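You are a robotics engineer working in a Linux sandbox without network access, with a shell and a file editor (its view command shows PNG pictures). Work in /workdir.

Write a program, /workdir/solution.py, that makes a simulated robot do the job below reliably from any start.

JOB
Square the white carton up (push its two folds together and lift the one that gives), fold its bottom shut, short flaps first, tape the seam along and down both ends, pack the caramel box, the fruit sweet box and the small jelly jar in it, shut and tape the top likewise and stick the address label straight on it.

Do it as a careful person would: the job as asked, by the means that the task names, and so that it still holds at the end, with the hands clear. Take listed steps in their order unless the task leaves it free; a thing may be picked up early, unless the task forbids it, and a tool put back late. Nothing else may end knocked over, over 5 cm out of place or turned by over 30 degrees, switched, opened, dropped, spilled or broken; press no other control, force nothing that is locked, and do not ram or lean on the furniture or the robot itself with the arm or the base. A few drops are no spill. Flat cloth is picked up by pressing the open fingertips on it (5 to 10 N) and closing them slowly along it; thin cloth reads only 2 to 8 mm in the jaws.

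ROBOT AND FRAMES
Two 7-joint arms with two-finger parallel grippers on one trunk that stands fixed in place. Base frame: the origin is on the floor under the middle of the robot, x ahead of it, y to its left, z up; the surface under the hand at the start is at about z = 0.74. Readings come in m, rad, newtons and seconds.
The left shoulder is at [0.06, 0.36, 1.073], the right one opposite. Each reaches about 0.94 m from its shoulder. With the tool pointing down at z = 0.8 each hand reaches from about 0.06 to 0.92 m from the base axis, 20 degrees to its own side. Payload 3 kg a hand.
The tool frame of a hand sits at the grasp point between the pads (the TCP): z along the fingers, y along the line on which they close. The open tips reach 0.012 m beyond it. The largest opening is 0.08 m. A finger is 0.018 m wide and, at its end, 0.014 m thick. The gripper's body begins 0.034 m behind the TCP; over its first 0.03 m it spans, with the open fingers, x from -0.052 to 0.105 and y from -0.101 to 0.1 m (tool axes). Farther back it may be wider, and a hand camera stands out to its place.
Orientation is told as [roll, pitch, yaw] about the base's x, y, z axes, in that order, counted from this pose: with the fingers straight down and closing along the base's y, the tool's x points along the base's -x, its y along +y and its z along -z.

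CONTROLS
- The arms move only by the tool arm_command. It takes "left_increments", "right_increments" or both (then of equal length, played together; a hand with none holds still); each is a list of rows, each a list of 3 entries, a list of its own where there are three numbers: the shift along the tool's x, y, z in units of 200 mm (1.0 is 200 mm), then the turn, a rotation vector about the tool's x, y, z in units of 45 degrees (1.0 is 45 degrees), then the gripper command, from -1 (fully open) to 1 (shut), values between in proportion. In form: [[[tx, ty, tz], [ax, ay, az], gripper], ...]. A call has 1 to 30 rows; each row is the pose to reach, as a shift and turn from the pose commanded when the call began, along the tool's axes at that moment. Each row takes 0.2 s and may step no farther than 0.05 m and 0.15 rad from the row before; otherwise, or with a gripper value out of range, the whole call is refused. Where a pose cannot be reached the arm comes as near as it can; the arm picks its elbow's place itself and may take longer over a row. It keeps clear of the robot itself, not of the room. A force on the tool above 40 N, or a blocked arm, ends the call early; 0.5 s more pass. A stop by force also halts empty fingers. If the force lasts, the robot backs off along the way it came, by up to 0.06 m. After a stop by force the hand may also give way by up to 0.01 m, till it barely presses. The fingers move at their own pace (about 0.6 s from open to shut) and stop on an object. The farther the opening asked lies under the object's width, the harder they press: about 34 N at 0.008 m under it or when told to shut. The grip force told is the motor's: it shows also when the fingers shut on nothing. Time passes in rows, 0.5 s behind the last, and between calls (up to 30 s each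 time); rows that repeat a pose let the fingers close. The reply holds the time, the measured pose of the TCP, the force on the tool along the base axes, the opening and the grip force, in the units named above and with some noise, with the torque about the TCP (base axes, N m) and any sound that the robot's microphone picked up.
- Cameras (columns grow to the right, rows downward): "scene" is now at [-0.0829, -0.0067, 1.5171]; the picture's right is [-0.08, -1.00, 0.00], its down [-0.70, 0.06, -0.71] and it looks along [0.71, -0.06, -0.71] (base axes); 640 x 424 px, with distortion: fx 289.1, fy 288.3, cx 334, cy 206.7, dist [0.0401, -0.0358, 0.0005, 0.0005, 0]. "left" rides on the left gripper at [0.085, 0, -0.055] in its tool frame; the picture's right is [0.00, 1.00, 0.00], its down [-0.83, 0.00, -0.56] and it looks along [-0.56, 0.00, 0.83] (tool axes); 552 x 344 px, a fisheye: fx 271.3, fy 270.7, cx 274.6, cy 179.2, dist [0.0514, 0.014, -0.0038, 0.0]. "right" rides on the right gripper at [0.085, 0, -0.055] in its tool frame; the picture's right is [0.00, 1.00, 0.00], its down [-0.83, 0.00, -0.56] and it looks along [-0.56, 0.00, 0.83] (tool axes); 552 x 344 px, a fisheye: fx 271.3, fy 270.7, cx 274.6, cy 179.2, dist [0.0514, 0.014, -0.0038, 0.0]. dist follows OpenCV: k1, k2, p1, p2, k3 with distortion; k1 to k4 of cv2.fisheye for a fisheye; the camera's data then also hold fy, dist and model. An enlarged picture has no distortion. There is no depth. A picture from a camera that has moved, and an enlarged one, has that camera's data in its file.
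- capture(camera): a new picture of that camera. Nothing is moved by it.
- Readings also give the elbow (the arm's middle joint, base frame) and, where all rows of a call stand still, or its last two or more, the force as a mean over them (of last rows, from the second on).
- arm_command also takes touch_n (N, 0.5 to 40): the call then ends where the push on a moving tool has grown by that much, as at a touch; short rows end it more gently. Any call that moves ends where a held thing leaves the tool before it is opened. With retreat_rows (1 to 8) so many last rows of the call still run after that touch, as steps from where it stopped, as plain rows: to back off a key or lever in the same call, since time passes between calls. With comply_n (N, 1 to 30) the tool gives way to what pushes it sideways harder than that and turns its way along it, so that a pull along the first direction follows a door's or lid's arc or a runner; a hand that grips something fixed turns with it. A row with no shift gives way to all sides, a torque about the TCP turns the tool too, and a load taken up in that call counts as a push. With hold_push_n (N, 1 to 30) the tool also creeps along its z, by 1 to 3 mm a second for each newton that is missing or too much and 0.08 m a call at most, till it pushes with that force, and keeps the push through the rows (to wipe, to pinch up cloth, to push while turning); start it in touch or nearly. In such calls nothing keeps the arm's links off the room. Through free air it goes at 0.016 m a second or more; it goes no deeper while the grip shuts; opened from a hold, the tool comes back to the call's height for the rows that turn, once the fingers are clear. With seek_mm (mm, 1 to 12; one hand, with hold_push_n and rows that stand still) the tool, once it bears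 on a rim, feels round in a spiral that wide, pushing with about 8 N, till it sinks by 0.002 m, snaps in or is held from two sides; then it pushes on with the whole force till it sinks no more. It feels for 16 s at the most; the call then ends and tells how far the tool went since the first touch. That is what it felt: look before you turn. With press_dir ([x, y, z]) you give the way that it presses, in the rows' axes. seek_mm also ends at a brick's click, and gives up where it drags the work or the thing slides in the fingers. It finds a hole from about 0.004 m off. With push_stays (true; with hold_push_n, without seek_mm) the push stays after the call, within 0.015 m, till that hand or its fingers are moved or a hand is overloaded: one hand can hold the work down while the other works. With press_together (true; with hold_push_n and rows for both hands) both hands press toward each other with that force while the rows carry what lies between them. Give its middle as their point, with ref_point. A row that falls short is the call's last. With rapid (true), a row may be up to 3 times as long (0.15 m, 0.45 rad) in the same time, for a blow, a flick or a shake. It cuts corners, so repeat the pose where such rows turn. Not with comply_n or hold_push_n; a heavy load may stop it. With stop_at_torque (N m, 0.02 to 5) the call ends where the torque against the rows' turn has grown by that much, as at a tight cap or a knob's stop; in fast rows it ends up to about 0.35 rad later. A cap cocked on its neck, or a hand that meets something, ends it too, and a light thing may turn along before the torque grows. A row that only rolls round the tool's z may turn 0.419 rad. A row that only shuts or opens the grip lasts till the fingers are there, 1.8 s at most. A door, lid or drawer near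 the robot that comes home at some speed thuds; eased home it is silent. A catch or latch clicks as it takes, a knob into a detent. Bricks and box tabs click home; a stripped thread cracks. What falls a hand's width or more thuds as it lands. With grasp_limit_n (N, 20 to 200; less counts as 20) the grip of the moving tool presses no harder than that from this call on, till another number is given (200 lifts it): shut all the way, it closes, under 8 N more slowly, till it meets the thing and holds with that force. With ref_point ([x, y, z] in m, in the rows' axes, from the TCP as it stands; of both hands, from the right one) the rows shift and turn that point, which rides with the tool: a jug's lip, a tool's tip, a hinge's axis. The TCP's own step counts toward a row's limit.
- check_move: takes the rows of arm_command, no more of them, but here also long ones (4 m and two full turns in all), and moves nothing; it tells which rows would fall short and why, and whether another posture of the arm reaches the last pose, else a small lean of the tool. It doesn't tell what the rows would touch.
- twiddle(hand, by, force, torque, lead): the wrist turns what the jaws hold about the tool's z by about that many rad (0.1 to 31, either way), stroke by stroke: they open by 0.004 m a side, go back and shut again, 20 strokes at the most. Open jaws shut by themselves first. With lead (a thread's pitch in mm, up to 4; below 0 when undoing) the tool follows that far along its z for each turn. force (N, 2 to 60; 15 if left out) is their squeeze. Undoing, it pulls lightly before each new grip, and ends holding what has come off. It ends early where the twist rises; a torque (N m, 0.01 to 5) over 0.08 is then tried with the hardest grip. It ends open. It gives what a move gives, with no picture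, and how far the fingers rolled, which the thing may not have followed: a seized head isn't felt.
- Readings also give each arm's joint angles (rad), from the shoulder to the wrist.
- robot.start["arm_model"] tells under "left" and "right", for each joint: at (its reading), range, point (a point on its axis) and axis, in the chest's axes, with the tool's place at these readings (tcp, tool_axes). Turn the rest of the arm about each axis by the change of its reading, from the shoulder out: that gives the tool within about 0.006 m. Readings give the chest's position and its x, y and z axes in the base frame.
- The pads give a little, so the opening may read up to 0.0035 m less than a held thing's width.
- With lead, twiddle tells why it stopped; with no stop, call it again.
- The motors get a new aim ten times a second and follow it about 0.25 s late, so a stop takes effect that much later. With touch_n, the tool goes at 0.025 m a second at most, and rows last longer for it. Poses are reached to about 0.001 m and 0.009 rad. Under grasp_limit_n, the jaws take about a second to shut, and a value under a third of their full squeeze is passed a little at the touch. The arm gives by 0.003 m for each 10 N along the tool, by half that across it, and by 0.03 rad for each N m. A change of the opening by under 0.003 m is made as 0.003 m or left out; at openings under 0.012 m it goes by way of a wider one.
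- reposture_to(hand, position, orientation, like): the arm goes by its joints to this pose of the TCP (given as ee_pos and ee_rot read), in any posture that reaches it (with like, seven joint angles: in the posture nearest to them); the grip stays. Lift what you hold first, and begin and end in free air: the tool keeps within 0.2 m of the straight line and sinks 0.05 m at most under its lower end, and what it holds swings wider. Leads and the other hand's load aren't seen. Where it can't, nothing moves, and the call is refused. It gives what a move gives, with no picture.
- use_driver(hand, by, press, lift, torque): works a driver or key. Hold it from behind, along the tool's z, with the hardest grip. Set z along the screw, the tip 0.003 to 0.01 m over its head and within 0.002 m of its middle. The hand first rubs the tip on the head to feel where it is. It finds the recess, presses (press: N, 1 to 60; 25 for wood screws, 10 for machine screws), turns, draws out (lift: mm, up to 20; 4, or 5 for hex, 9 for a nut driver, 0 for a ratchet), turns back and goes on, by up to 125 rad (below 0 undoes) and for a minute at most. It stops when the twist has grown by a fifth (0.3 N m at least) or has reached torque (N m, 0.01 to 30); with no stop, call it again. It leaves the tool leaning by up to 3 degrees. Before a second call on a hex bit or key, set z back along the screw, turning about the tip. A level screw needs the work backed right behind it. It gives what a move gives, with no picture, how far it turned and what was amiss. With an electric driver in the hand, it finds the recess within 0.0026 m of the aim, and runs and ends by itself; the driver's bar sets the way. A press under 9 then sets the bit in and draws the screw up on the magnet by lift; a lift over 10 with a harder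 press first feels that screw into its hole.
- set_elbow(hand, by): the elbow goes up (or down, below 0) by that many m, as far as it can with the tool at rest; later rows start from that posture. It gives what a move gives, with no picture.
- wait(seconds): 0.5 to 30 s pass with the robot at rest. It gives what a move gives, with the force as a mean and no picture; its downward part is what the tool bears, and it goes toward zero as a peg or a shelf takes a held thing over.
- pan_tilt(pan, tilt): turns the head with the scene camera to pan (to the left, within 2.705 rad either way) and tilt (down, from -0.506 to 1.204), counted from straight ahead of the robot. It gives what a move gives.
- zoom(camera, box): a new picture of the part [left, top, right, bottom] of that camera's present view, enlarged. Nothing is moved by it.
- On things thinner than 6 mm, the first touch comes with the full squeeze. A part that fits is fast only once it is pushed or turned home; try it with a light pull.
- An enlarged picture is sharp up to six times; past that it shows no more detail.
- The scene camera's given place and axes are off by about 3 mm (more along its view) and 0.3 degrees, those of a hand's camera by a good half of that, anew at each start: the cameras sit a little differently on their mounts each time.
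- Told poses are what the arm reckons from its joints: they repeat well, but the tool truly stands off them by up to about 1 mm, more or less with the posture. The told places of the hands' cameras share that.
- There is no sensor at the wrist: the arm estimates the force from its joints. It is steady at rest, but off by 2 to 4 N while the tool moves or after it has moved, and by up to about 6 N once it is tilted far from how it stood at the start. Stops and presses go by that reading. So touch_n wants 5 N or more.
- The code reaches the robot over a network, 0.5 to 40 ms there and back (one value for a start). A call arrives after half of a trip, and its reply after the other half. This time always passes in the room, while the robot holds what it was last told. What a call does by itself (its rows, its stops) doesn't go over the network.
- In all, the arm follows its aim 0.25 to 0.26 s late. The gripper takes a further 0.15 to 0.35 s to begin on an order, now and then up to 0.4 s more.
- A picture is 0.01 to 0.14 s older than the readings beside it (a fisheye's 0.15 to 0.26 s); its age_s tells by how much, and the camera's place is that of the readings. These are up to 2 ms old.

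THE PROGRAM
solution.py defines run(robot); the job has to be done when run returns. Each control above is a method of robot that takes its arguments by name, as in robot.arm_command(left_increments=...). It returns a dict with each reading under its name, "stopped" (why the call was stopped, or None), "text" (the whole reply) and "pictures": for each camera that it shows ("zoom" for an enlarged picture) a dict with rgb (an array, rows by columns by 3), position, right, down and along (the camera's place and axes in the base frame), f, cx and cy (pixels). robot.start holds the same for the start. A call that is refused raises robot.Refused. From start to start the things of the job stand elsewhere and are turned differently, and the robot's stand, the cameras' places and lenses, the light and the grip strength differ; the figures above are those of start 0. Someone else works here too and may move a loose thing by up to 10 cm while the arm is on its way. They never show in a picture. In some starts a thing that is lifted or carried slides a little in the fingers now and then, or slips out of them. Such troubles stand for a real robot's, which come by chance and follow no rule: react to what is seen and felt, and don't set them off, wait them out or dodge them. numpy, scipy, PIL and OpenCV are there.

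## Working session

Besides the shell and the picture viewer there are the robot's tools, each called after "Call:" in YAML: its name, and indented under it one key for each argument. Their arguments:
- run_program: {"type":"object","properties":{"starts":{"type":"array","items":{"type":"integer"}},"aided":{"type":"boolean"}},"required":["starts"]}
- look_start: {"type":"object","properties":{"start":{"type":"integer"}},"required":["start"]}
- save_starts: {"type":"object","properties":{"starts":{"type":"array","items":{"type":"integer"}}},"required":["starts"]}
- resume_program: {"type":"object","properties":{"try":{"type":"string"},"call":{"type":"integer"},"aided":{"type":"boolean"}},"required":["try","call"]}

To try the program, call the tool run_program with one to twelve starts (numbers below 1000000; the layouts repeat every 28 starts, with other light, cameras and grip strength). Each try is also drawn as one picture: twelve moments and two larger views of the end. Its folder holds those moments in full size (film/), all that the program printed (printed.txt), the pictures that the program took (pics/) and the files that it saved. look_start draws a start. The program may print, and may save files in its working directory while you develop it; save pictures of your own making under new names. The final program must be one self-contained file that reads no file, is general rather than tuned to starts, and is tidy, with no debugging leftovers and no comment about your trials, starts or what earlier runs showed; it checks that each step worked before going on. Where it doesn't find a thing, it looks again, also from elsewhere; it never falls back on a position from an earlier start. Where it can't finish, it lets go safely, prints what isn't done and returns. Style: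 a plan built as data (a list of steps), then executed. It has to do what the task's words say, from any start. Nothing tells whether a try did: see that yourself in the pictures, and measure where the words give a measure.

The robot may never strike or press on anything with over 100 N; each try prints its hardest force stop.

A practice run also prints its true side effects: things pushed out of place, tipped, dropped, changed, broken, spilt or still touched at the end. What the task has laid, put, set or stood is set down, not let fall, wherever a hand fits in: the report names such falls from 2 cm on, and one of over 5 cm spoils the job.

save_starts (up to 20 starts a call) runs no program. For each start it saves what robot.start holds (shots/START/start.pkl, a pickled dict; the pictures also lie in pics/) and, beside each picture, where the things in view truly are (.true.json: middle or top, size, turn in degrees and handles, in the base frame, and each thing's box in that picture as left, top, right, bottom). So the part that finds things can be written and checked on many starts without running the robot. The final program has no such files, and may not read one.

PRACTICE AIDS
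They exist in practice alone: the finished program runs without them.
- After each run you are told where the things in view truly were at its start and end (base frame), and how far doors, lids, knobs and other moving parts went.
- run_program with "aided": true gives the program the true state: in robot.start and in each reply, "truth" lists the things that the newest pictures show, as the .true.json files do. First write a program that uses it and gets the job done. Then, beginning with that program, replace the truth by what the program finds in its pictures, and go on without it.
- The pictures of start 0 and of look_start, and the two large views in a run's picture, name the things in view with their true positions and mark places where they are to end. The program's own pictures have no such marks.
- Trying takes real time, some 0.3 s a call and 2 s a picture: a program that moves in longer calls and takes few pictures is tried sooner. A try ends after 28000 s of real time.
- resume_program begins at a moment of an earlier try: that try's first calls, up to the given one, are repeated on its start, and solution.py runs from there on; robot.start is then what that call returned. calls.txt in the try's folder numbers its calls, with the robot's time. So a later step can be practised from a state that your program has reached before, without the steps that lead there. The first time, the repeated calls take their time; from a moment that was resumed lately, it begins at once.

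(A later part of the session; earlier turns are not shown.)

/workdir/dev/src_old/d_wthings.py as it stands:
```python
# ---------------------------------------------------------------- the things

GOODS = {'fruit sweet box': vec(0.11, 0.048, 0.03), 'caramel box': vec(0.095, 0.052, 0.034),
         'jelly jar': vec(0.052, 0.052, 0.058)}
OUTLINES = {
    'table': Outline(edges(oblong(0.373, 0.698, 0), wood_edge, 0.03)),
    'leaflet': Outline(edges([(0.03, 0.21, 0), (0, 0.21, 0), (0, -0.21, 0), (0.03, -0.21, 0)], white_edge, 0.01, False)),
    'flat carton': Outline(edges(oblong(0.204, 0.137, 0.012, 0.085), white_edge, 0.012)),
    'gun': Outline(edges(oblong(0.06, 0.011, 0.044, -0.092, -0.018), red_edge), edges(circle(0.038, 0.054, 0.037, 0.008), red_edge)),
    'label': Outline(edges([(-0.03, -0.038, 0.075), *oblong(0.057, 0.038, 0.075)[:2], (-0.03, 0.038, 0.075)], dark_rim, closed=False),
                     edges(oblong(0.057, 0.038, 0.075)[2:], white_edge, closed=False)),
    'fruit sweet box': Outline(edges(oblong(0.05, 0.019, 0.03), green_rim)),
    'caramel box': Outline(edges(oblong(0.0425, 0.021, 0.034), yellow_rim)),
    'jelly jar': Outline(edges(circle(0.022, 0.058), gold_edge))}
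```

```bash
cd /workdir; cat src/a_geom.py src/b_arm.py src/c_rig.py
```

```text
from collections import namedtuple
from itertools import islice, product

import cv2
import numpy as np
from scipy import ndimage
from scipy.optimize import least_squares
from scipy.spatial.transform import Rotation

# ---------------------------------------------------------------- geometry

X, Y, Z = np.eye(3)
TABLE = 0.74
HANDS = ('left', 'right')
SIDE = {'left': -1, 'right': 1}
DOWN = np.diag([-1.0, 1.0, -1.0])


class Failed(Exception):
    """A step did not work."""


def vec(*a):
    return np.array(a, float)


def sin(deg):
    return np.sin(np.radians(deg))


def cos(deg):
    return np.cos(np.radians(deg))


def norm(v):
    return np.linalg.norm(v, axis=-1)


def unit(v):
    return v / norm(v)[..., None]


def heading(v):
    return np.degrees(np.arctan2(v[1], v[0]))


def wrap(deg, period=360):
    return (deg + period / 2) % period - period / 2


def turn(axis, deg):
    return Rotation.from_rotvec(axis * np.radians(deg)).as_matrix()


def axes(z, x):
    """The frame with this z axis whose x axis is nearest to x."""
    z = unit(z)
    x = unit(x - z * (x @ z))
    return np.stack([x, np.cross(z, x), z], 1)


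def steps(a, b, size):
    return np.linspace(a, b, int(np.ceil(abs(b - a) / size)) + 1)


class Pose:
    """Place and axes of a thing, or of a tool with the opening of its jaws."""

    def __init__(self, p, R, opening=0.0):
        self.p, self.R, self.opening = np.array(p, float), R, opening

    def __add__(self, shift):
        return Pose(self.p + shift, self.R, self.opening)

    def __sub__(self, shift):
        return Pose(self.p - shift, self.R, self.opening)

    def __matmul__(self, inner):
        return Pose(self.p + self.R @ inner.p, self.R @ inner.R, inner.opening)

    def inverse(self):
        return Pose(-self.p @ self.R, self.R.T)

    def at(self, *local):
        return self.p + self.R @ vec(*local)

    def jaws(self, opening):
        return Pose(self.p, self.R, opening)

    def turned(self, R, about):
        return Pose(about + R @ (self.p - about), R @ self.R, self.opening)


def laid(x, y, yaw):
    return Pose((x, y, TABLE), turn(Z, yaw))


def place_of(pose):
    return vec(*pose.p[:2], heading(pose.R[:, 0]))


def between(poses, step=0.03, angle=0.12):
    """Evenly spaced poses through the given ones, without the first."""
    out = []
    for a, b in zip(poses, poses[1:]):
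        rv = Rotation.from_matrix(a.R.T @ b.R).as_rotvec()
        n = int(max(1, np.ceil(norm(b.p - a.p) / step), np.ceil(norm(rv) / angle)))
        for k in np.arange(1, n + 1) / n:
            out.append(Pose(a.p + (b.p - a.p) * k, a.R @ Rotation.from_rotvec(rv * k).as_matrix(), b.opening))
    return out


class Box:
    """A block in the room: middle, axes and half sizes."""

    def __init__(self, c, R, half):
        self.c, self.R, self.half = np.array(c, float), R, np.array(half, float)

    def at(self, *local):
        return self.c + self.R @ vec(*local)

    def distance(self, points):
        d = np.abs((points - self.c) @ self.R) - self.half
        return norm(np.maximum(d, 0)) + np.minimum(d.max(-1), 0)


# ---------------------------------------------------------------- arm model
# The links are those of the right arm; the left arm is its mirror image.

LINKS = [(0, 0, 0), (0, 0, -1), (0, 0.316, 1), (0.0825, 0, 1), (-0.0825, 0.384, -1), (0, 0, 1), (0.088, 0, 1)]
Q_LOW = vec(-2.862, -1.728, -2.862, 0.47, -2.862, -0.576, -3.648)
Q_HIGH = vec(2.862, 1.728, 2.862, 3.037, 2.862, 3.124, 2.077)
Q_SIGN = vec(1, 1, 1, -1, 1, -1, 1)
Q_ZERO = vec(0, 0, 0, 0, 0, np.pi, 0)
Q_EASY = vec(0.2, 0.3, 0.1, 1.9, 0.0, 1.1, -0.3)
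SHOULDER = vec(0.06, -0.36, 1.0732)
FLIP = {'left': vec(1, -1, 1), 'right': vec(1, 1, 1)}

# Balls that cover the arm: link, middle in its frame, radius.
ARM_BALLS = [(0, 0, 0, -0.25, 0.1), (0, 0, 0, -0.13, 0.075), (0, 0, -0.06, 0, 0.065), (0, 0, 0.06, 0, 0.065),
             (2, 0, 0, -0.2, 0.065), (2, 0, 0, -0.1, 0.06), (2, 0.08, 0.06, 0, 0.06), (3, 0, 0, 0.06, 0.06),
             (3, 0, 0, 0, 0.06), (3, -0.08, 0.08, 0, 0.06), (4, 0, 0, -0.22, 0.06), (4, 0, 0.045, -0.17, 0.05),
             (4, 0, 0.08, -0.11, 0.035), (4, 0, 0.09, -0.06, 0.035), (4, 0, 0.07, 0, 0.06), (5, 0, 0, 0, 0.055),
             (5, 0.045, 0.02, 0, 0.055), (5, 0.088, 0.035, 0, 0.048), (5, 0.088, -0.01, 0, 0.05),
             (6, 0, 0, 0.075, 0.046), (6, 0.04, 0.04, 0.08, 0.03)]
HAND_BALLS = np.array(
    [(x, y, z, 0.016) for y in np.linspace(-0.086, 0.086, 7)
     for x, z in ((-0.008, -0.05), (0.008, -0.05), (-0.016, -0.085), (0.016, -0.085))]
    + [(0.085, 0, -0.057, 0.021), (0.055, 0, -0.08, 0.012), (-0.04, 0, -0.055, 0.015), (-0.04, 0, -0.075, 0.015)])
FOOT = 4        # the first balls stand on the trunk
WRIST = 14      # the first ball of the wrist
FLANGE = 17     # the first ball that stays with the tool in any posture


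def chain(Q):
    """Origins and axes of the seven links and the tool, for each row of joint angles."""
    n = len(Q)
    p, R = np.tile(SHOULDER, (n, 1)), np.tile(np.eye(3), (n, 1, 1))
    ps, Rs = [], []
    for (a, d, s), t in zip(LINKS, (Q_ZERO + Q_SIGN * Q).T):
        x, y, z = R[..., 0], R[..., 1], R[..., 2]
        if s:
            y, z = s * z, -s * y
        c, sn = np.cos(t)[:, None], np.sin(t)[:, None]
        p, R = p + a * x + d * z, np.stack([c * x + sn * y, c * y - sn * x, z], -1)
        ps.append(p)
        Rs.append(R)
    return np.stack(ps + [p + 0.207 * R[..., 2]], 1), np.stack(Rs + [R * vec(-1, -1, 1)], 1)


def tool_pose(hand, q):
    p, R = chain(q[None])
    f = FLIP[hand]
    return Pose(p[0, 7] * f, R[0, 7] * np.outer(f, f))


def jacobian(p, R):
    z = R[:, :7, :, 2] * Q_SIGN[:, None]
    return np.concatenate([np.cross(z, p[:, 7:] - p[:, :7]), 0.3 * z], 2)


def slack(Q):
    return np.minimum(Q - Q_LOW, Q_HIGH - Q).min(-1)


def solve(hand, pose, Q, rounds=6):
    """From each row of Q, the nearest joint angles that reach the pose, and by how much they miss."""
    f = FLIP[hand]
    goal_p, goal_R = pose.p * f, pose.R * np.outer(f, f)
    for i in range(rounds + 1):
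        p, R = chain(Q)
        twist = Rotation.from_matrix(goal_R @ R[:, 7].transpose(0, 2, 1)).as_rotvec()
        error = np.hstack([goal_p - p[:, 7], 0.3 * twist])
        if i == rounds or norm(error).max() < 2e-4:
            return Q, norm(error)
        Jt = jacobian(p, R)
        for _ in range(2):
            dq = (Jt @ np.linalg.solve(Jt.transpose(0, 2, 1) @ Jt + 1e-4 * np.eye(6), error[..., None]))[..., 0]
            stuck = ((Q <= Q_LOW) & (dq < 0)) | ((Q >= Q_HIGH) & (dq > 0))
            if not stuck.any():
                break
            Jt = Jt * ~stuck[..., None]
        Q = np.clip(Q + dq / np.maximum(1, np.abs(dq).max(1, keepdims=True) / 0.5), Q_LOW, Q_HIGH)


def follow(hand, poses, Q):
    """Joint angles along the poses from each row of Q, and the worst miss of each."""
    track, worst = [], np.zeros(len(Q))
    for pose in poses:
        Q, miss = solve(hand, pose, Q, 4)
        track.append(Q)
        worst = np.maximum(worst, miss)
    return np.stack(track, 1), worst


def stances(hand, pose, seeds):
    """Closely spaced joint angles that all put the tool at this pose."""
    Q, miss = solve(hand, pose, seeds, 25)
    found = np.zeros((0, 7))
    for _ in range(12):
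        known = len(found)
        for q in Q[miss < 5e-4]:
            if (norm(found - q) > 0.14).all():
                found = np.vstack([found, q])
        if len(found) == known:
            break
        idle = 0.18 * np.linalg.svd(jacobian(*chain(found[known:])))[0][..., 6]
        Q, miss = solve(hand, pose, np.clip(np.vstack([found[known:] + idle, found[known:] - idle]), Q_LOW, Q_HIGH))
    return found


def body(hand, Q, extra=()):
    """Middles and radii of the balls that cover arm and hand, and of more that ride on the tool."""
    p, R = chain(Q)
    on_tool = np.vstack([HAND_BALLS, *extra])
    balls = np.vstack([ARM_BALLS, np.insert(on_tool, 0, 7, axis=1)])
    link = balls[:, 0].astype(int)
    return (p[:, link] + np.einsum('nkij,kj->nki', R[:, link], balls[:, 1:4])) * FLIP[hand], balls[:, 4]


def finger_balls(opening):
    return [(0, s * (opening / 2 + y), z, r) for s in (-1, 1) for y, z, r in ((0.007, 0.002, 0.011), (0.013, -0.02, 0.014))]


# ---------------------------------------------------------------- moving the robot

Way = namedtuple('Way', 'cost index track opening')


def other(hand):
    return HANDS[hand == 'left']


class Rig:
    """The robot, with what is known of the room round it."""

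    def __init__(self, robot):
        self.robot = robot
        self.reading = robot.wait(seconds=0.5)
        self.opening = {h: self.width(h) for h in HANDS}
        self.load = {h: [] for h in HANDS}
        self.views = {}
        self.room = {'table': [Box((1.0, 0, TABLE), np.eye(3), (0.62, 1.5, 0.1))],
                     'stand': [Box((-0.15, 0, 1.0), np.eye(3), (0.15, 0.13, 0.62)),
                               Box((0, 0, TABLE - 0.1), np.eye(3), (0.18, 0.6, 0.1))]}
        self.random = np.random.default_rng(0)
        self.seeds = np.clip(self.random.normal(Q_EASY, 1.0, (70, 7)), Q_LOW, Q_HIGH)

    def joints(self, hand):
        return np.array(self.reading[hand + '_joint angles'])

    def pose(self, hand):
        R = Rotation.from_euler('xyz', self.reading[hand + '_ee_rot']).as_matrix() @ DOWN
        return Pose(self.reading[hand + '_ee_pos'], R, self.opening[hand])

    def force(self, hand):
        return np.array(self.reading[hand + '_ft_force'])

    def width(self, hand):
        return self.reading[hand + '_grip_width']

    def play(self, paths, **options):
        """Runs the rows of one hand or both; tells whether they were stopped early."""
        count = max(map(len, paths.values()))
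        for first in range(0, count, 30):
            rows = {}
            for hand, path in paths.items():
                now = self.pose(hand)
                part = [path[min(i, len(path) - 1)] for i in range(first, min(count, first + 30))]
                rows[hand + '_increments'] = [
                    [(now.R.T @ (to.p - now.p) / 0.2).tolist(),
                     (Rotation.from_matrix(now.R.T @ to.R).as_rotvec(degrees=True) / 45).tolist(),
                     float(np.clip(1 - to.opening / 0.04, -1, 1))] for to in part]
                self.opening[hand] = part[-1].opening
            self.reading = self.robot.arm_command(**rows, **options)
            if self.reading['stopped']:
                return True
        return False

    def move(self, hand, *poses, step=0.02, **options):
        return self.play({hand: between([self.pose(hand), *poses], step)}, **options)

    def move_both(self, goals, step=0.02, **options):
        return self.play({h: between([self.pose(h), goals[h]], step) for h in goals}, **options)

    def jaws(self, hand, opening, **options):
        if opening != self.opening[hand]:
            self.play({hand: [self.pose(hand).jaws(opening)]}, **options)

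    def press(self, hand, path, way, force, **options):
        """Follows the path while pushing this way with this force."""
        return self.play({hand: path}, hold_push_n=force, press_dir=(way @ self.pose(hand).R).tolist(), **options)

    def balls(self, hand, Q, opening=None):
        fingers = finger_balls(self.opening[hand] if opening is None else opening)
        return body(hand, Q, fingers + self.load[hand])

    def gaps(self, points, ignore=()):
        """How far each point is from the nearest thing in the room."""
        return np.min([box.distance(points) for name in self.room if name not in ignore for box in self.room[name]], 0)

    def clearance(self, hand, Q, ignore=(), opening=None):
        """For each row of joint angles, the least gap between this arm and anything else."""
        middles, radii = self.balls(hand, Q, opening)
        near = norm(middles[:, WRIST:, None] - middles[:, None, :FOOT + 1])
        gaps = [(self.gaps(middles[:, FOOT:], ignore) - radii[FOOT:]).min(1),
                (near - radii[WRIST:, None] - radii[:FOOT + 1]).min((1, 2)) - 0.02]
        if 'arm' not in ignore:
            theirs, sizes = self.balls(other(hand), self.joints(other(hand))[None])
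            gaps.append((norm(middles[:, :, None] - theirs) - radii[:, None] - sizes).min((1, 2)) - 0.01)
        return np.min(gaps, 0)

    def ways(self, hand, paths, ignore=(), dislike=0.0):
        """Postures in which the arm can follow one of the paths, best first; later paths are disliked by so much each."""
        found = []
        for index, path in enumerate(paths):
            if dislike and found and found[0].cost < dislike * index + 0.1:
                break
            Q = stances(hand, path[0], np.vstack([self.joints(hand), self.seeds]))
            if not len(Q):
                continue
            tracks, miss = follow(hand, path[:1] + between(path, 0.04, 0.15), Q)
            for track in tracks[miss < 1e-3]:
                middles, radii = body(hand, track)
                arm = self.gaps(middles[:, FOOT:FLANGE]) - radii[FOOT:FLANGE]
                links = arm[:, :WRIST - FOOT].min()
                if links > 0.012 and arm.min() > 0 and self.clearance(hand, track, ignore, path[0].opening).min() > 0:
                    moves = norm(np.diff(track, axis=0))
                    cost = (0.1 * norm(track - Q_EASY).mean() + 0.05 * (moves.sum() + norm(track[0] - self.joints(hand)))
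                            + np.maximum(0, moves - 0.4).sum() + 3 * max(0, 0.3 - slack(track).min())
                            + 10 * max(0, 0.07 - links, 0.03 - arm.min()) + dislike * index)
                    found.append(Way(cost, index, track, path[0].opening))
            found.sort(key=lambda way: way.cost)
        return found

    def pairs(self, paths, ignore=()):
        """Ways for the left and the right arm that keep clear of each other, best first."""
        sides = []
        for hand in HANDS:
            ways = self.ways(hand, paths[hand], ['arm', *ignore])
            ways = [way for index in range(len(paths[hand])) for way in [w for w in ways if w.index == index][:16:2]]
            sides.append([(way, *self.balls(hand, way.track[np.linspace(0, len(way.track) - 1, 20).astype(int)], way.opening))
                          for way in ways])
        for (left, a, a_size), (right, b, b_size) in sorted(product(*sides), key=lambda pair: pair[0][0].cost + pair[1][0].cost):
            if (norm(a[:, :, None] - b[:, None]) - a_size[:, None] - b_size).min() > 0.012:
                yield left, right

    def route(self, hand, goal):
        """Joint angles by way of which the arm gets to the goal through free air."""
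        start = self.joints(hand)
        ends = self.clearance(hand, np.array([start, goal])) - 0.002

        def free(a, b):
            Q = np.linspace(a, b, int(np.abs(b - a).max() / 0.04) + 2)
            need = np.minimum(ends[0] + 0.04 * norm(Q - start), ends[1] + 0.04 * norm(Q - goal))
            return (self.clearance(hand, Q) > np.minimum(0.03, need)).all()

        if free(start, goal):
            return [goal]
        trees = [[[start]], [[goal]]]
        for i in range(600):
            share = self.random.uniform(-0.2, 1.2)
            via = np.clip(self.random.normal(start + share * (goal - start), min(0.8, 0.15 + i / 200)), Q_LOW + 0.05, Q_HIGH - 0.05)
            if self.clearance(hand, via[None])[0] < 0.03:
                continue
            joined = []
            for tree in trees:
                nearest = sorted(tree[1:], key=lambda branch: norm(branch[-1] - via))[:2]
                branch = next((b for b in tree[:1] + nearest if free(b[-1], via)), None)
                if branch:
                    tree.append(branch + [via])
                    joined.append(branch)
            if len(joined) == 2:
                return joined[0][1:] + [via] + joined[1][::-1]
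        return None

    def swing(self, hand, goal):
        start = self.joints(hand)
        for q in np.linspace(start, goal, int(np.abs(goal - start)[:6].max() / 0.7) + 2)[1:]:
            to = tool_pose(hand, q)
            self.reading = self.robot.reposture_to(
                hand=hand, position=to.p.tolist(), like=q.tolist(),
                orientation=Rotation.from_matrix(to.R @ DOWN).as_euler('xyz').tolist())
            if self.reading['stopped']:
                raise Failed('the %s arm met something' % hand)

    def travel(self, hand, goal):
        """Takes the arm to these joint angles; tells whether it got there."""
        route = self.route(hand, goal)
        try:
            for q in route or []:
                self.swing(hand, q)
        except self.robot.Refused:
            return False
        return bool(route)

    def approach(self, hand, paths, ignore=(), dislike=0.0):
        """Takes the hand to the beginning of the path that suits the arm best, and tells which one that is."""
        for way in self.ways(hand, paths, ignore, dislike)[:12:2]:
            if self.travel(hand, way.track[0]):
                self.jaws(hand, way.opening)
                return way.index
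        raise Failed('the %s arm finds no way there' % hand)

    def approach_both(self, paths, ignore=()):
        """Takes each hand to the beginning of one of its paths, and gives these paths."""
        for pair in islice(self.pairs(paths, ignore), 0, 20, 5):
            ways = dict(zip(HANDS, pair))
            order = sorted(HANDS, key=lambda h: -self.clearance(h, ways[h].track[:1], ignore)[0])
            if self.clearance(order[0], ways[order[0]].track[:1], ignore)[0] < 0:
                self.park(order[1])
            if all(self.travel(hand, ways[hand].track[0]) for hand in order):
                chosen = {hand: paths[hand][ways[hand].index] for hand in HANDS}
                self.move_both({hand: chosen[hand][0] for hand in HANDS})
                return chosen
        raise Failed('the arms find no way there together')

    def park(self, *hands):
        for hand in hands:
            rest = Pose((0.3, -SIDE[hand] * 0.52, 1.15), DOWN, self.opening[hand])
            if norm(self.pose(hand).p - rest.p) > 0.02:
                self.approach(hand, [[rest], [rest + Z * 0.1 + Y * SIDE[hand] * 0.1]], dislike=2)

    def view(self, camera, around=None):
        """A new picture; an enlarged one if points are given that it should show."""
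        (a, a_size), (b, b_size) = (self.balls(hand, self.joints(hand)[None]) for hand in HANDS)
        parts = np.vstack([a[0], b[0]]), np.hstack([a_size, b_size])
        if around is None:
            self.views[camera] = View(self.robot.capture(camera=camera)['pictures'][camera], *parts)
            return self.views[camera]
        height, width, _ = self.views[camera].rgb.shape
        x, y = self.views[camera].pixels(np.array(around))
        box = np.clip([x.min(), y.min(), x.max(), y.max()], 0, [width, height] * 2).astype(int)
        return View(self.robot.zoom(camera=camera, box=box.tolist())['pictures']['zoom'], *parts)
```

```bash
cd /workdir; cat src/d_view.py src/d_wthings.py src/e_paths.py
```

```text
# ---------------------------------------------------------------- pictures

class View:
    """A picture with its camera and the balls that cover the robot's own parts."""

    def __init__(self, picture, middles, radii):
        self.data = picture
        self.eye = np.array(picture['position'])
        self.R = np.array([picture['right'], picture['down'], picture['along']])
        self.rgb = np.asarray(picture['rgb'], np.float32)
        outside = norm(middles - self.eye) > radii + 0.01
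        self.middles, self.radii = middles[outside] - self.eye, radii[outside]

    def pixels(self, points):
        local = (points - self.eye) @ self.R.T
        x, y = np.moveaxis(local[..., :2] / np.maximum(local[..., 2:], 1e-3), -1, 0)
        r2 = x * x + y * y + 1e-12
        k = self.data.get('dist')
        if self.data.get('model') == 'fisheye':
            t = np.arctan(np.sqrt(r2))
            x, y = np.array([x, y]) * t * np.polyval([*k[::-1], 1], t * t) / np.sqrt(r2)
        elif k is not None:
            scale = np.polyval([k[4], k[1], k[0], 1], np.minimum(r2, 2.2))
            x, y = (x * scale + 2 * k[2] * x * y + k[3] * (r2 + 2 * x * x),
                    y * scale + 2 * k[3] * x * y + k[2] * (r2 + 2 * y * y))
        return self.data['cx'] + self.data['f'] * x, self.data['cy'] + self.data.get('fy', self.data['f']) * y

    def hidden(self, points):
        rays = (points - self.eye).astype(np.float32)
        far = norm(rays)
        hit = np.zeros(far.shape, bool)
        for middle, radius in zip(self.middles.astype(np.float32), self.radii):
            depth = rays @ middle / far
            hit |= (depth > np.sqrt(middle @ middle - radius ** 2)) & (depth < far)
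        return hit

    def colours(self, points):
        """The colour in which each point shows; not a number outside the picture or behind the robot."""
        x, y = self.pixels(points)
        rgb = np.stack([ndimage.map_coordinates(self.rgb[..., i], [y, x], order=1, cval=np.nan) for i in range(3)], -1)
        rgb[self.hidden(points)] = np.nan
        return rgb


def plane(box, size):
    """A grid of points over the top of a box."""
    a, b = (np.arange(-h, h + size / 2, size) for h in box.half[:2])
    return box.at(0, 0, box.half[2]) + a[:, None, None] * box.R[:, 0] + b[:, None] * box.R[:, 1]


def ramp(value, low, high):
    return np.clip((value - low) / (high - low), 0, 1)


def tint(rgb, a, b):
    """How much stronger one channel is than another."""
    return np.log((rgb[..., a] + 6) / (rgb[..., b] + 6))


# How well the colours inside and outside of an edge suit each kind of edge, from 0 to 1.

def any_edge(inside, outside):
    return ramp(norm(np.log((inside + 10) / (outside + 10))), 0.08, 0.45)


def white_edge(inside, outside):
    return ramp(np.log((inside[..., 2] + 10) / (outside[..., 2] + 10)), 0.05, 0.35) * ramp(tint(inside, 0, 2), 0.5, 0.3)


def yellow_rim(inside, outside):
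    yellow = ramp(tint(outside, 1, 2) - tint(outside, 0, 1), 0.05, 0.3) * ramp(tint(outside, 0, 1) - tint(inside, 0, 1), 0, 0.06)
    return white_edge(inside, outside) * yellow


def green_rim(inside, outside):
    return white_edge(inside, outside) * ramp(tint(outside, 1, 0) - tint(inside, 1, 0), -0.02, 0.08)


def dark_rim(inside, outside):
    return ramp(np.log((inside[..., 0] + 10) / (outside[..., 0] + 10)), 0.2, 0.7) * ramp(tint(outside, 0, 2), 0.25, 0.05)


def red_edge(inside, outside):
    return ramp(tint(inside, 0, 1) - tint(outside, 0, 1), 0.05, 0.3) * ramp(tint(inside, 0, 1), 0.55, 0.8)


def gold_edge(inside, outside):
    gold = ramp(tint(inside, 1, 2) - tint(inside, 0, 1), 0.0, 0.2) * ramp(tint(inside, 0, 1), 0.5, 0.38)
    return any_edge(inside, outside) * np.maximum(gold, ramp(inside[..., 0], 205, 230))


def wood_edge(inside, outside):
    return any_edge(inside, outside) * ramp(tint(inside, 0, 2), 0.1, 0.25)


class Outline:
    """Points on the edges of a thing, each with its way along the edge, its way outward and its kind of edge."""

    def __init__(self, *parts):
        self.points, self.along, self.out, self.kinds = (np.concatenate(column) for column in zip(*parts))

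    def moved(self, pose):
        return Outline((self.points @ pose.R.T + pose.p, self.along @ pose.R.T, self.out @ pose.R.T, self.kinds))

    def outward(self, eye):
        """For each point, the way across the edge and out of the thing as it is seen from the eye."""
        across = unit(np.cross(self.along, self.points - eye))
        return across * np.sign((across * self.out).sum(1, keepdims=True))


class Panels:
    """The outline of white panels, each given by a corner and two sides."""

    def __init__(self, panels):
        self.panels = np.array(panels)
        corner, a, b = self.panels.transpose(1, 0, 2)
        starts, sides = np.vstack([corner, corner + b, corner, corner + a]), np.vstack([a, a, b, b])
        self.points = (starts[:, None] + np.linspace(0.1, 0.9, 8)[:, None] * sides[:, None]).reshape(-1, 3)
        self.along = np.repeat(sides, 8, 0)
        self.kinds = [white_edge] * len(self.points)

    def covers(self, eye, points):
        corner, a, b = self.panels.transpose(1, 0, 2)
        depth, s, t = np.linalg.inv(np.stack([corner - eye, a, b], 2)).transpose(1, 0, 2) @ (points - eye).T
        return ((s > 0) & (s < depth) & (t > 0) & (t < depth)).any(0)[:, None]

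    def outward(self, eye):
        """As for an outline, but nought where a panel lies on both sides of the edge."""
        across = unit(np.cross(self.along, self.points - eye))
        return across * (1.0 * self.covers(eye, self.points - 0.003 * across) - self.covers(eye, self.points + 0.003 * across))


def edges(corners, kind, spacing=0.008, closed=True):
    """Part of an outline: level edges that run anticlockwise."""
    corners = np.array(corners, float)
    points, along = [], []
    for a, b in zip(corners, np.roll(corners, -1, 0)[:None if closed else -1]):
        count = max(1, round(norm(b - a) / spacing))
        points += [a + (b - a) * (i + 0.5) / count for i in range(count)]
        along += [unit(b - a)] * count
    return points, along, np.cross(along, Z), [kind] * len(points)


def oblong(a, b, z, x=0.0, y=0.0):
    return [(x + a, y - b, z), (x + a, y + b, z), (x - a, y + b, z), (x - a, y - b, z)]


def circle(radius, z, x=0.0, y=0.0):
    return [(x + radius * cos(a), y + radius * sin(a), z) for a in range(0, 360, 15)]


def spot(view, outline, area, yaws, cell=0.003, skip=()):
    """The best place (x, y, yaw) for an outline within an area, and how well it suits there."""
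    margin = int(norm(outline.points[:, :2]).max() / cell) + 2
    level = TABLE + outline.points[:, 2].mean()
    grid = plane(Box((*area.c[:2], level), area.R, (*(area.half[:2] + margin * cell), 0)), cell)
    rgb = view.colours(grid)
    for box, level in product(skip, (0, 0.95)):
        height = box.c[2] + level * box.half[2]
        rgb[box.distance(view.eye + (grid - view.eye) * (height - view.eye[2]) / (grid[..., 2:] - view.eye[2])) < 0] = np.nan
    shifted = [cv2.warpAffine(rgb, np.float32([[1, 0, 1.2 * sin(a)], [0, 1, 1.2 * cos(a)]]), rgb.shape[1::-1])
               for a in range(0, 360, 30)]
    suits = {kind: [cv2.blur(cv2.dilate(np.nan_to_num(kind(shifted[k], shifted[k - 6])), np.ones((2, 2))), (2, 2), anchor=(0, 0))
                    for k in range(12)] for kind in set(outline.kinds)}
    rows, columns = np.array(grid.shape[:2]) - 2 * margin
    best = (-1, None)
    for yaw in yaws:
        R = area.R.T @ turn(Z, yaw)
        total = np.zeros((rows, columns), np.float32)
        for point, out, kind in zip(outline.points @ R.T, outline.out @ R.T, outline.kinds):
            i, j = np.round(point[:2] / cell).astype(int) + margin
            total += suits[kind][round(heading(out) / 30)][i:i + rows, j:j + columns]
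        i, j = np.unravel_index(total.argmax(), total.shape)
        if total[i, j] > best[0]:
            best = total[i, j], vec(*grid[i + margin, j + margin, :2], yaw)
    return best[1], best[0] / len(outline.points)


def hunt(view, model, guess):
    """The place (x, y, yaw) near the guess at which a model of panels suits best."""
    shifts = vec(*product(steps(-0.15, 0.15, 0.012), steps(-0.15, 0.15, 0.012), [0]))
    best = (-1, None)
    for yaw in guess[2] + steps(-48, 48, 6):
        panels = model(*guess[:2], yaw, *guess[3:])
        across = 0.008 * panels.outward(view.eye)
        rim = norm(across) > 0
        inside, outside = (view.colours(shifts[:, None] + (panels.points + side * across)[rim]) for side in (-1, 1))
        scores = np.nan_to_num(white_edge(inside, outside), nan=0.3).mean(1)
        if scores.max() > best[0]:
            best = scores.max(), vec(*(guess[:2] + shifts[scores.argmax(), :2]), yaw)
    return best[1]


def fit(views, model, guess, doubt, reach=0.008):
    """The numbers that lay the model's outline on the edges in the views, and the share of it that is found."""
    values = guess = np.array(guess, float)
    for span in (reach, reach / 2, 0.003):
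        outline, marks, seen = model(*values), [], 0
        for view in views:
            across = outline.outward(view.eye)
            pixel = np.median(norm(outline.points - view.eye)) / view.data['f']
            offsets = np.arange(-span - pixel, span + 1.01 * pixel, pixel / 4)
            rgb = view.colours(outline.points[:, None] + offsets[:, None] * across[:, None])
            inside, outside, offsets = rgb[:, :-8], rgb[:, 8:], offsets[4:-4]
            strength = norm(inside - outside)
            shown = np.isfinite(strength).all(1) & (norm(across) > 0)
            suits = np.array([kind(i, o) for kind, i, o in zip(outline.kinds, inside, outside)])
            strength = np.nan_to_num(strength * (ndimage.maximum_filter1d(np.nan_to_num(suits), 7) > 0.15))
            pick = (strength * np.exp(-0.5 * (offsets / span) ** 2)).argmax(1)
            good = shown & (strength.max(1) > 8)
            marks.append((good, (outline.points + offsets[pick, None] * across)[good], across[good]))
            seen += shown.sum()

        def misses(values):
            points = model(*values).points
            return np.hstack([((points[good] - mark) * across).sum(1) / 0.0008 for good, mark, across in marks])

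        values = least_squares(lambda v: np.hstack([misses(v), (v - guess) / doubt]), values, loss='cauchy', x_scale=doubt).x
    return values, (np.abs(misses(values)) < 2.5).sum() / max(seen, 0.4 * len(outline.points))


# ---------------------------------------------------------------- the things
# The carton's axes are u (along its long walls, to the right), w (level, away from the robot) and up.

LONG, WIDE, HIGH, FLAP, CARD = 0.12, 0.085, 0.053, 0.084, 0.0035    # half lengths of the walls; flap; thickness
FOLDS = (-0.122, 0.292)     # where the flat carton ends along u
CARAMEL, FRUIT, JAR = 'caramel box', 'fruit sweet box', 'jelly jar'
GOODS = {CARAMEL: vec(0.095, 0.052, 0.034), FRUIT: vec(0.11, 0.048, 0.03), JAR: vec(0.052, 0.052, 0.058)}


def block(x, y, z):
    """The box that spans these three ranges."""
    return Box(np.mean([x, y, z], 1), np.eye(3), np.ptp([x, y, z], axis=1) / 2)


def goods_blocks(name):
    length, width, height = GOODS[name]
    return [block((-length / 2, length / 2), (-width / 2, width / 2), (0, height))]


# Each thing that lies on the table: its outline, the turns and the grid to search with, and the blocks that it fills.
Thing = namedtuple('Thing', 'outline yaws cell blocks')
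THINGS = {
    'table': Thing(
        Outline(edges(oblong(0.373, 0.698, 0), wood_edge, 0.03)), range(-25, 26), 0.008,
        [block((-0.378, 0.4), (-0.7, 0.7), (-0.7, 0)), block((0.19, 0.4), (-0.7, 0.7), (0, 0.34)),
         block((0.4, 1), (-2, 2), (-0.7, 2)), block((-2, 1), (-2, -0.98), (-0.7, 2))]),
    'leaflet': Thing(
        Outline(edges([(0.03, 0.21, 0), (0, 0.21, 0), (0, -0.21, 0), (0.03, -0.21, 0)], white_edge, 0.01, False)),
        range(-44, 45, 2), 0.005, [block((0.033 * i, 0.2), (-0.21, 0.21), (0, 0.067 * (i + 1))) for i in range(4)]),
    'flat carton': Thing(
        Outline(edges(oblong(0.204, 0.137, 0.012, 0.085), white_edge, 0.012)), range(-140, -39, 2), 0.006,
        [block(FOLDS, (-0.137, 0.137), (0, 0.014))]),
    'tape gun': Thing(
        Outline(edges(oblong(0.06, 0.011, 0.044, -0.092, -0.018), red_edge), edges(circle(0.038, 0.054, 0.037, 0.008), red_edge)),
        range(-75, 76, 3), 0.003,
        [block((-0.154, -0.017), (-0.031, -0.005), (0, 0.048)), block((-0.017, 0.091), (-0.05, 0.063), (0, 0.058)),
         block((0.091, 0.154), (-0.063, -0.01), (0, 0.058))]),
    'label': Thing(
        Outline(edges([(-0.03, -0.038, 0.075), *oblong(0.057, 0.038, 0.075)[:2], (-0.03, 0.038, 0.075)], dark_rim, closed=False),
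                edges(oblong(0.057, 0.038, 0.075)[2:], white_edge, closed=False)),
        range(-76, 77, 4), 0.003,
        [block((-0.034, 0.086), (-0.061, 0.061), (0, 0.076)), block((-0.057, 0), (-0.038, 0.038), (0.07, 0.076))]),
    FRUIT: Thing(Outline(edges(oblong(0.05, 0.019, 0.03), green_rim)), range(0, 180, 5), 0.003, goods_blocks(FRUIT)),
    CARAMEL: Thing(Outline(edges(oblong(0.0425, 0.021, 0.034), yellow_rim)), range(0, 180, 5), 0.003, goods_blocks(CARAMEL)),
    JAR: Thing(Outline(edges(circle(0.022, 0.058), gold_edge)), [0], 0.003, goods_blocks(JAR))}


def placed(blocks, pose):
    return [Box(pose.at(*box.c), pose.R @ box.R, box.half) for box in blocks]


def prism(corner, a, b, c):
    """The six sides of a slanted block."""
    return [(corner + shift * k, p, q) for shift, p, q in ((a, b, c), (b, a, c), (c, a, b)) for k in (0, 1)]


def lying_tube(x, y, yaw, angle):
    """The opened carton on its front wall, with the short walls at this angle to it."""
    pose = laid(x, y, yaw)
    u, w, _ = pose.R.T
    half = LONG + CARD / sin(angle)
    return Panels(prism(pose.at(-half, -HIGH - FLAP + 0.001, 0), 2 * half * u, 2 * (HIGH + FLAP - 0.001) * w,
                        2 * WIDE * (u * cos(angle) + Z * sin(angle)) + 2 * CARD * Z))


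class Carton:
    """The carton as it stands: its place, the height of its rim, and how far its upper flaps are folded."""

    def __init__(self, place, rim, short=0.0, long=0.0):
        self.place, self.rim, self.short, self.long = vec(*place), rim, short, long
        self.pose = laid(*place) + Z * rim
        self.at = self.pose.at
        self.u, self.w, _ = self.pose.R.T

    def panels(self, x, y, yaw, skew=0.0, *bends):
        """Its outline at another place, out of square by so much, and with each flap bent a little further."""
        rim = laid(x, y, yaw) + Z * self.rim
        u, w = rim.R[:, 0], turn(Z, skew) @ rim.R[:, 1]
        a, b = u * (LONG + CARD), w * (WIDE + CARD)
        panels = prism(rim.p - a - b, 2 * a, 2 * b, -Z * self.rim)
        hinges = [(s * u, LONG, w * WIDE, -CARD, self.short) for s in (-1, 1)] + [(s * w, WIDE, u * LONG, 0, self.long) for s in (-1, 1)]
        for (out, reach, half, height, angle), bend in zip(hinges, bends or [0] * 4):
            along = Z * cos(angle + bend) - out * sin(angle + bend)
            outside = out * cos(angle + bend) + Z * sin(angle + bend)
            panels.append((rim.p + out * reach + Z * height + outside * CARD - half, 2 * half, along * FLAP))
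        return Panels(panels)

    def blocks(self):
        """Its walls and flaps, and its middle once the short flaps are down."""
        panels = self.panels(*self.place).panels
        return [Box(corner + (a + b) / 2, axes(np.cross(a, b), a), (norm(a) / 2, norm(b) / 2, 0))
                for corner, a, b in (panels if self.short else np.delete(panels, 4, 0))]


# ---------------------------------------------------------------- paths of the hands

TIP, TIP_HALF, TIP_THICK = 0.012, 0.0088, 0.014
GUN_GRIP = Pose((-0.041, -0.018, 0.029), axes(vec(sin(25), 0, -cos(25)), X), 0.045)
GUN_ROLLER = vec(0.141, -0.05, 0.029)
GUN_BALLS = [*((0.037 + 0.026 * cos(a), 0.008 + 0.026 * sin(a), 0.029, 0.034) for a in range(0, 360, 72)),
             (0.125, -0.04, 0.029, 0.03), (-0.138, -0.018, 0.029, 0.02), (-0.1, -0.018, 0.029, 0.02)]
TAIL = 0.055    # how far the tape runs down each end


def leaning(toward, deg, camera):
    """Tool axes with the fingers down and the wrist leaning toward a level direction."""
    return axes(-Z * cos(deg) - toward * sin(deg), camera)


def tip_at(point, R, way, opening=0.0):
    """The hand whose fingertips, pressing this way, just touch the point."""
    return Pose(point - R @ vec(np.sign(R[:, 0] @ way) * TIP_HALF, 0, TIP), R, opening)


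def backstop(flat, lean):
    """The left hand at the left fold of the flat carton."""
    u = flat.R[:, 0]
    return tip_at(flat.at(FOLDS[0] - 0.026, 0, 0), leaning(-u, lean, -u), -Z)


def lifted_fold(flat, angle):
    """The right hand at the right fold, with the short wall raised so far."""
    u = flat.R[:, 0]
    return tip_at(flat.at(LONG + 2 * WIDE * cos(angle), 0, CARD + 2 * WIDE * sin(angle)), leaning(u, 25, -u), -u)


def opening_paths(flat):
    before = lifted_fold(flat, 2.4) + flat.R[:, 0] * 0.012
    return {'left': [[backstop(flat, 8) + Z * 0.1, backstop(flat, 8) + Z * 0.003, backstop(flat, 21) + Z * 0.003]],
            'right': [[before + Z * 0.1, before + Z * 0.003, *(lifted_fold(flat, a) for a in steps(8, 104, 8))]]}


def on_tube(flat, angle, toward):
    """The open hand on the upper wall of the lying carton."""
    out = turn(Z, toward) @ flat.R[:, 0]
    return tip_at(flat.at(0.095 + 2 * WIDE * cos(angle), 0, 2 * CARD + 2 * WIDE * sin(angle)), leaning(out, 10, out), -Z, 0.06)


def stand_up_path(flat, angle, goal, hand, slant):
    """Pinches the upper flap of the lying carton and stands the carton at the goal with that flap up."""
    u, w, _ = flat.R.T
    middle = flat.at(WIDE * cos(angle), 0, CARD + WIDE * sin(angle))
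    pinch = Pose(flat.at(2 * WIDE * cos(angle), 0.02 - HIGH - FLAP, 1.5 * CARD + 2 * WIDE * sin(angle)),
                 turn(Z, SIDE[hand] * slant) @ axes(w, SIDE[hand] * u), 0.04)
    shift, swing = vec(*goal[:2], TABLE + HIGH + FLAP) - middle, wrap(goal[2] - heading(u))
    carry = [pinch.jaws(0).turned(turn(Z, swing * k) @ turn(u, -90 * k), middle) + shift * k + Z * (0.085 - 0.05 * k ** 4)
             for k in steps(0, 1, 0.04)]
    return [pinch - w * 0.06, pinch, *carry, carry[-1] - Z * 0.03]


def on_flap(hinge, out, angle, reach, R, corners):
    """The open hand with these corners of its fingertips on the outside of a flap that is folded so far."""
    along, normal = Z * cos(angle) - out * sin(angle), out * cos(angle) + Z * sin(angle)
    corners = np.array(corners) @ R.T
    return Pose(hinge + along * (reach - corners.mean(0) @ along) + normal * (CARD - (corners @ normal).min()), R, 0.08)


def short_flap_path(carton, hand, camera):
    out = SIDE[hand] * carton.u
    R = leaning(out, 10, camera * carton.w)
    inward = -np.sign(R[:, 1] @ out)
    hinge = carton.at(SIDE[hand] * LONG, -camera * 0.026, -CARD)
    arc = [on_flap(hinge, out, a, np.interp(a, [90, 130, 160], [0.05, 0.042, 0.034]), R,
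                   [(0, inward * y, TIP) for y in (0.04, 0.04 + TIP_THICK)]) for a in steps(0, 170, 5)]
    return [arc[0] + out * 0.025] + arc


def short_flap_paths(carton):
    return {hand: [short_flap_path(carton, hand, camera) for camera in (1, -1)] for hand in HANDS}


def long_flap_path(carton, hand, lean, camera):
    out = -SIDE[hand] * carton.w
    R = leaning(out, lean, camera * out)
    arc = [on_flap(carton.pose.p + out * WIDE, out, a, 0.047, R, [(x, 0, TIP) for x in (-TIP_HALF, TIP_HALF)])
           for a in steps(0, 90, 5)]
    return [arc[0] + out * 0.025] + arc


def long_flap_paths(carton):
    return {hand: [long_flap_path(carton, hand, *style) for style in ((0, 1), (15, 1), (30, 1), (45, -1))] for hand in HANDS}


def straddle_path(carton):
    """The open left hand comes down on both long flaps."""
    hold = tip_at(carton.at(-0.08, 0, CARD), leaning(-carton.u, 20, -carton.u), -Z, 0.08)
    return [hold + Z * 0.08, hold]


def steady_paths(carton):
    """The left hand comes down on the far edge of the top, beside the gun's way."""
    holds = [tip_at(carton.at(along, 0.068, CARD), leaning(out, lean, camera * out), -Z, 0.03)
             for along, toward, lean, camera in ((-0.08, 0, 15, 1), (-0.08, 0, 35, 1), (-0.08, 0, 60, -1), (-0.08, 30, 60, -1),
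                                                 (0.04, 0, 15, 1), (0.04, 30, 65, -1))
             for out in [turn(Z, toward) @ carton.w]]
    return [[hold + Z * 0.025, hold] for hold in holds]


def tape_legs(carton, grip):
    """The gun hand's way up the right wall and onto the top; along the seam; over the edge and down; and through the cut."""
    def gun(along, height, tilt):
        R = axes(-carton.w, carton.u * cos(tilt) - Z * sin(tilt))
        return Pose(carton.at(along, 0, CARD + height) - R @ GUN_ROLLER, R) @ grip.jaws(0)

    def bend(end, angles, tilt):
        return [gun(end * (LONG + 0.0005) + 0.0125 * cos(a), 0.0125 * sin(a) - 0.003, tilt) for a in angles]

    wall, top = LONG + 0.013, 0.0095
    return ([gun(wall + 0.03, -TAIL, 115), gun(wall, -TAIL, 115), *bend(1, range(0, 91, 10), 115), gun(0.04, top, 115)],
            [gun(0.04 - 0.13 * k, top, 115 - 80 * k) for k in steps(0, 1, 0.034)],
            [*bend(-1, range(90, 181, 10), 35), gun(-wall, -TAIL, 35)],
            [*(gun(-wall, -TAIL, tilt) for tilt in steps(37, 60, 2)), gun(-wall - 0.03, -TAIL, 60)])


def flip_keys(carton, out):
    """The middle of the grip on the short wall that faces this way, and gap, rise, slant and roll through a flip."""
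    wall = carton.pose.p - Z * (HIGH + 0.03) + out * (LONG + CARD)
    up, down = TABLE + 0.165 - wall[2], TABLE + CARD + HIGH + 0.03 - wall[2]
    return wall, ([(0.025, 0, 18, 0)] + [(0, up * k, 18 * (1 - k), 0) for k in steps(0, 1, 0.125)]
                  + [(0, up, 0, roll) for roll in steps(5, 180, 5)]
                  + [(0, up + (down - up) * k, 25 * k, 180) for k in steps(0.1, 1, 0.1)] + [(0.03, down, 25, 180)])


def driver_path(carton, sense):
    """The open left hand, which turns the carton over."""
    wall, keys = flip_keys(carton, -carton.u)
    level = Pose(wall - carton.u * TIP, axes(carton.u, -Z), 0.08)
    return [level.turned(turn(carton.u, sense * roll), wall).turned(turn(carton.w, slant), wall + Z * TIP_HALF)
            - carton.u * gap + Z * rise for gap, rise, slant, roll in keys]


def pivot_path(carton, swing):
    """The shut right hand, on one corner of whose fingers the carton turns."""
    u = carton.u
    wall, keys = flip_keys(carton, u)
    R = turn(u, swing) @ turn(Z, -8) @ leaning(u, 43, u)
    pivot = tip_at(wall, R, -u) + R[:, 1] * np.sign(R[:, 1] @ u) * TIP_THICK
    return [pivot + u * gap + Z * rise for gap, rise, _, _ in keys]


def flip_paths(carton):
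    return {'left': [driver_path(carton, sense) for sense in (1, -1)], 'right': [pivot_path(carton, swing) for swing in (0, 20, 35)]}
```

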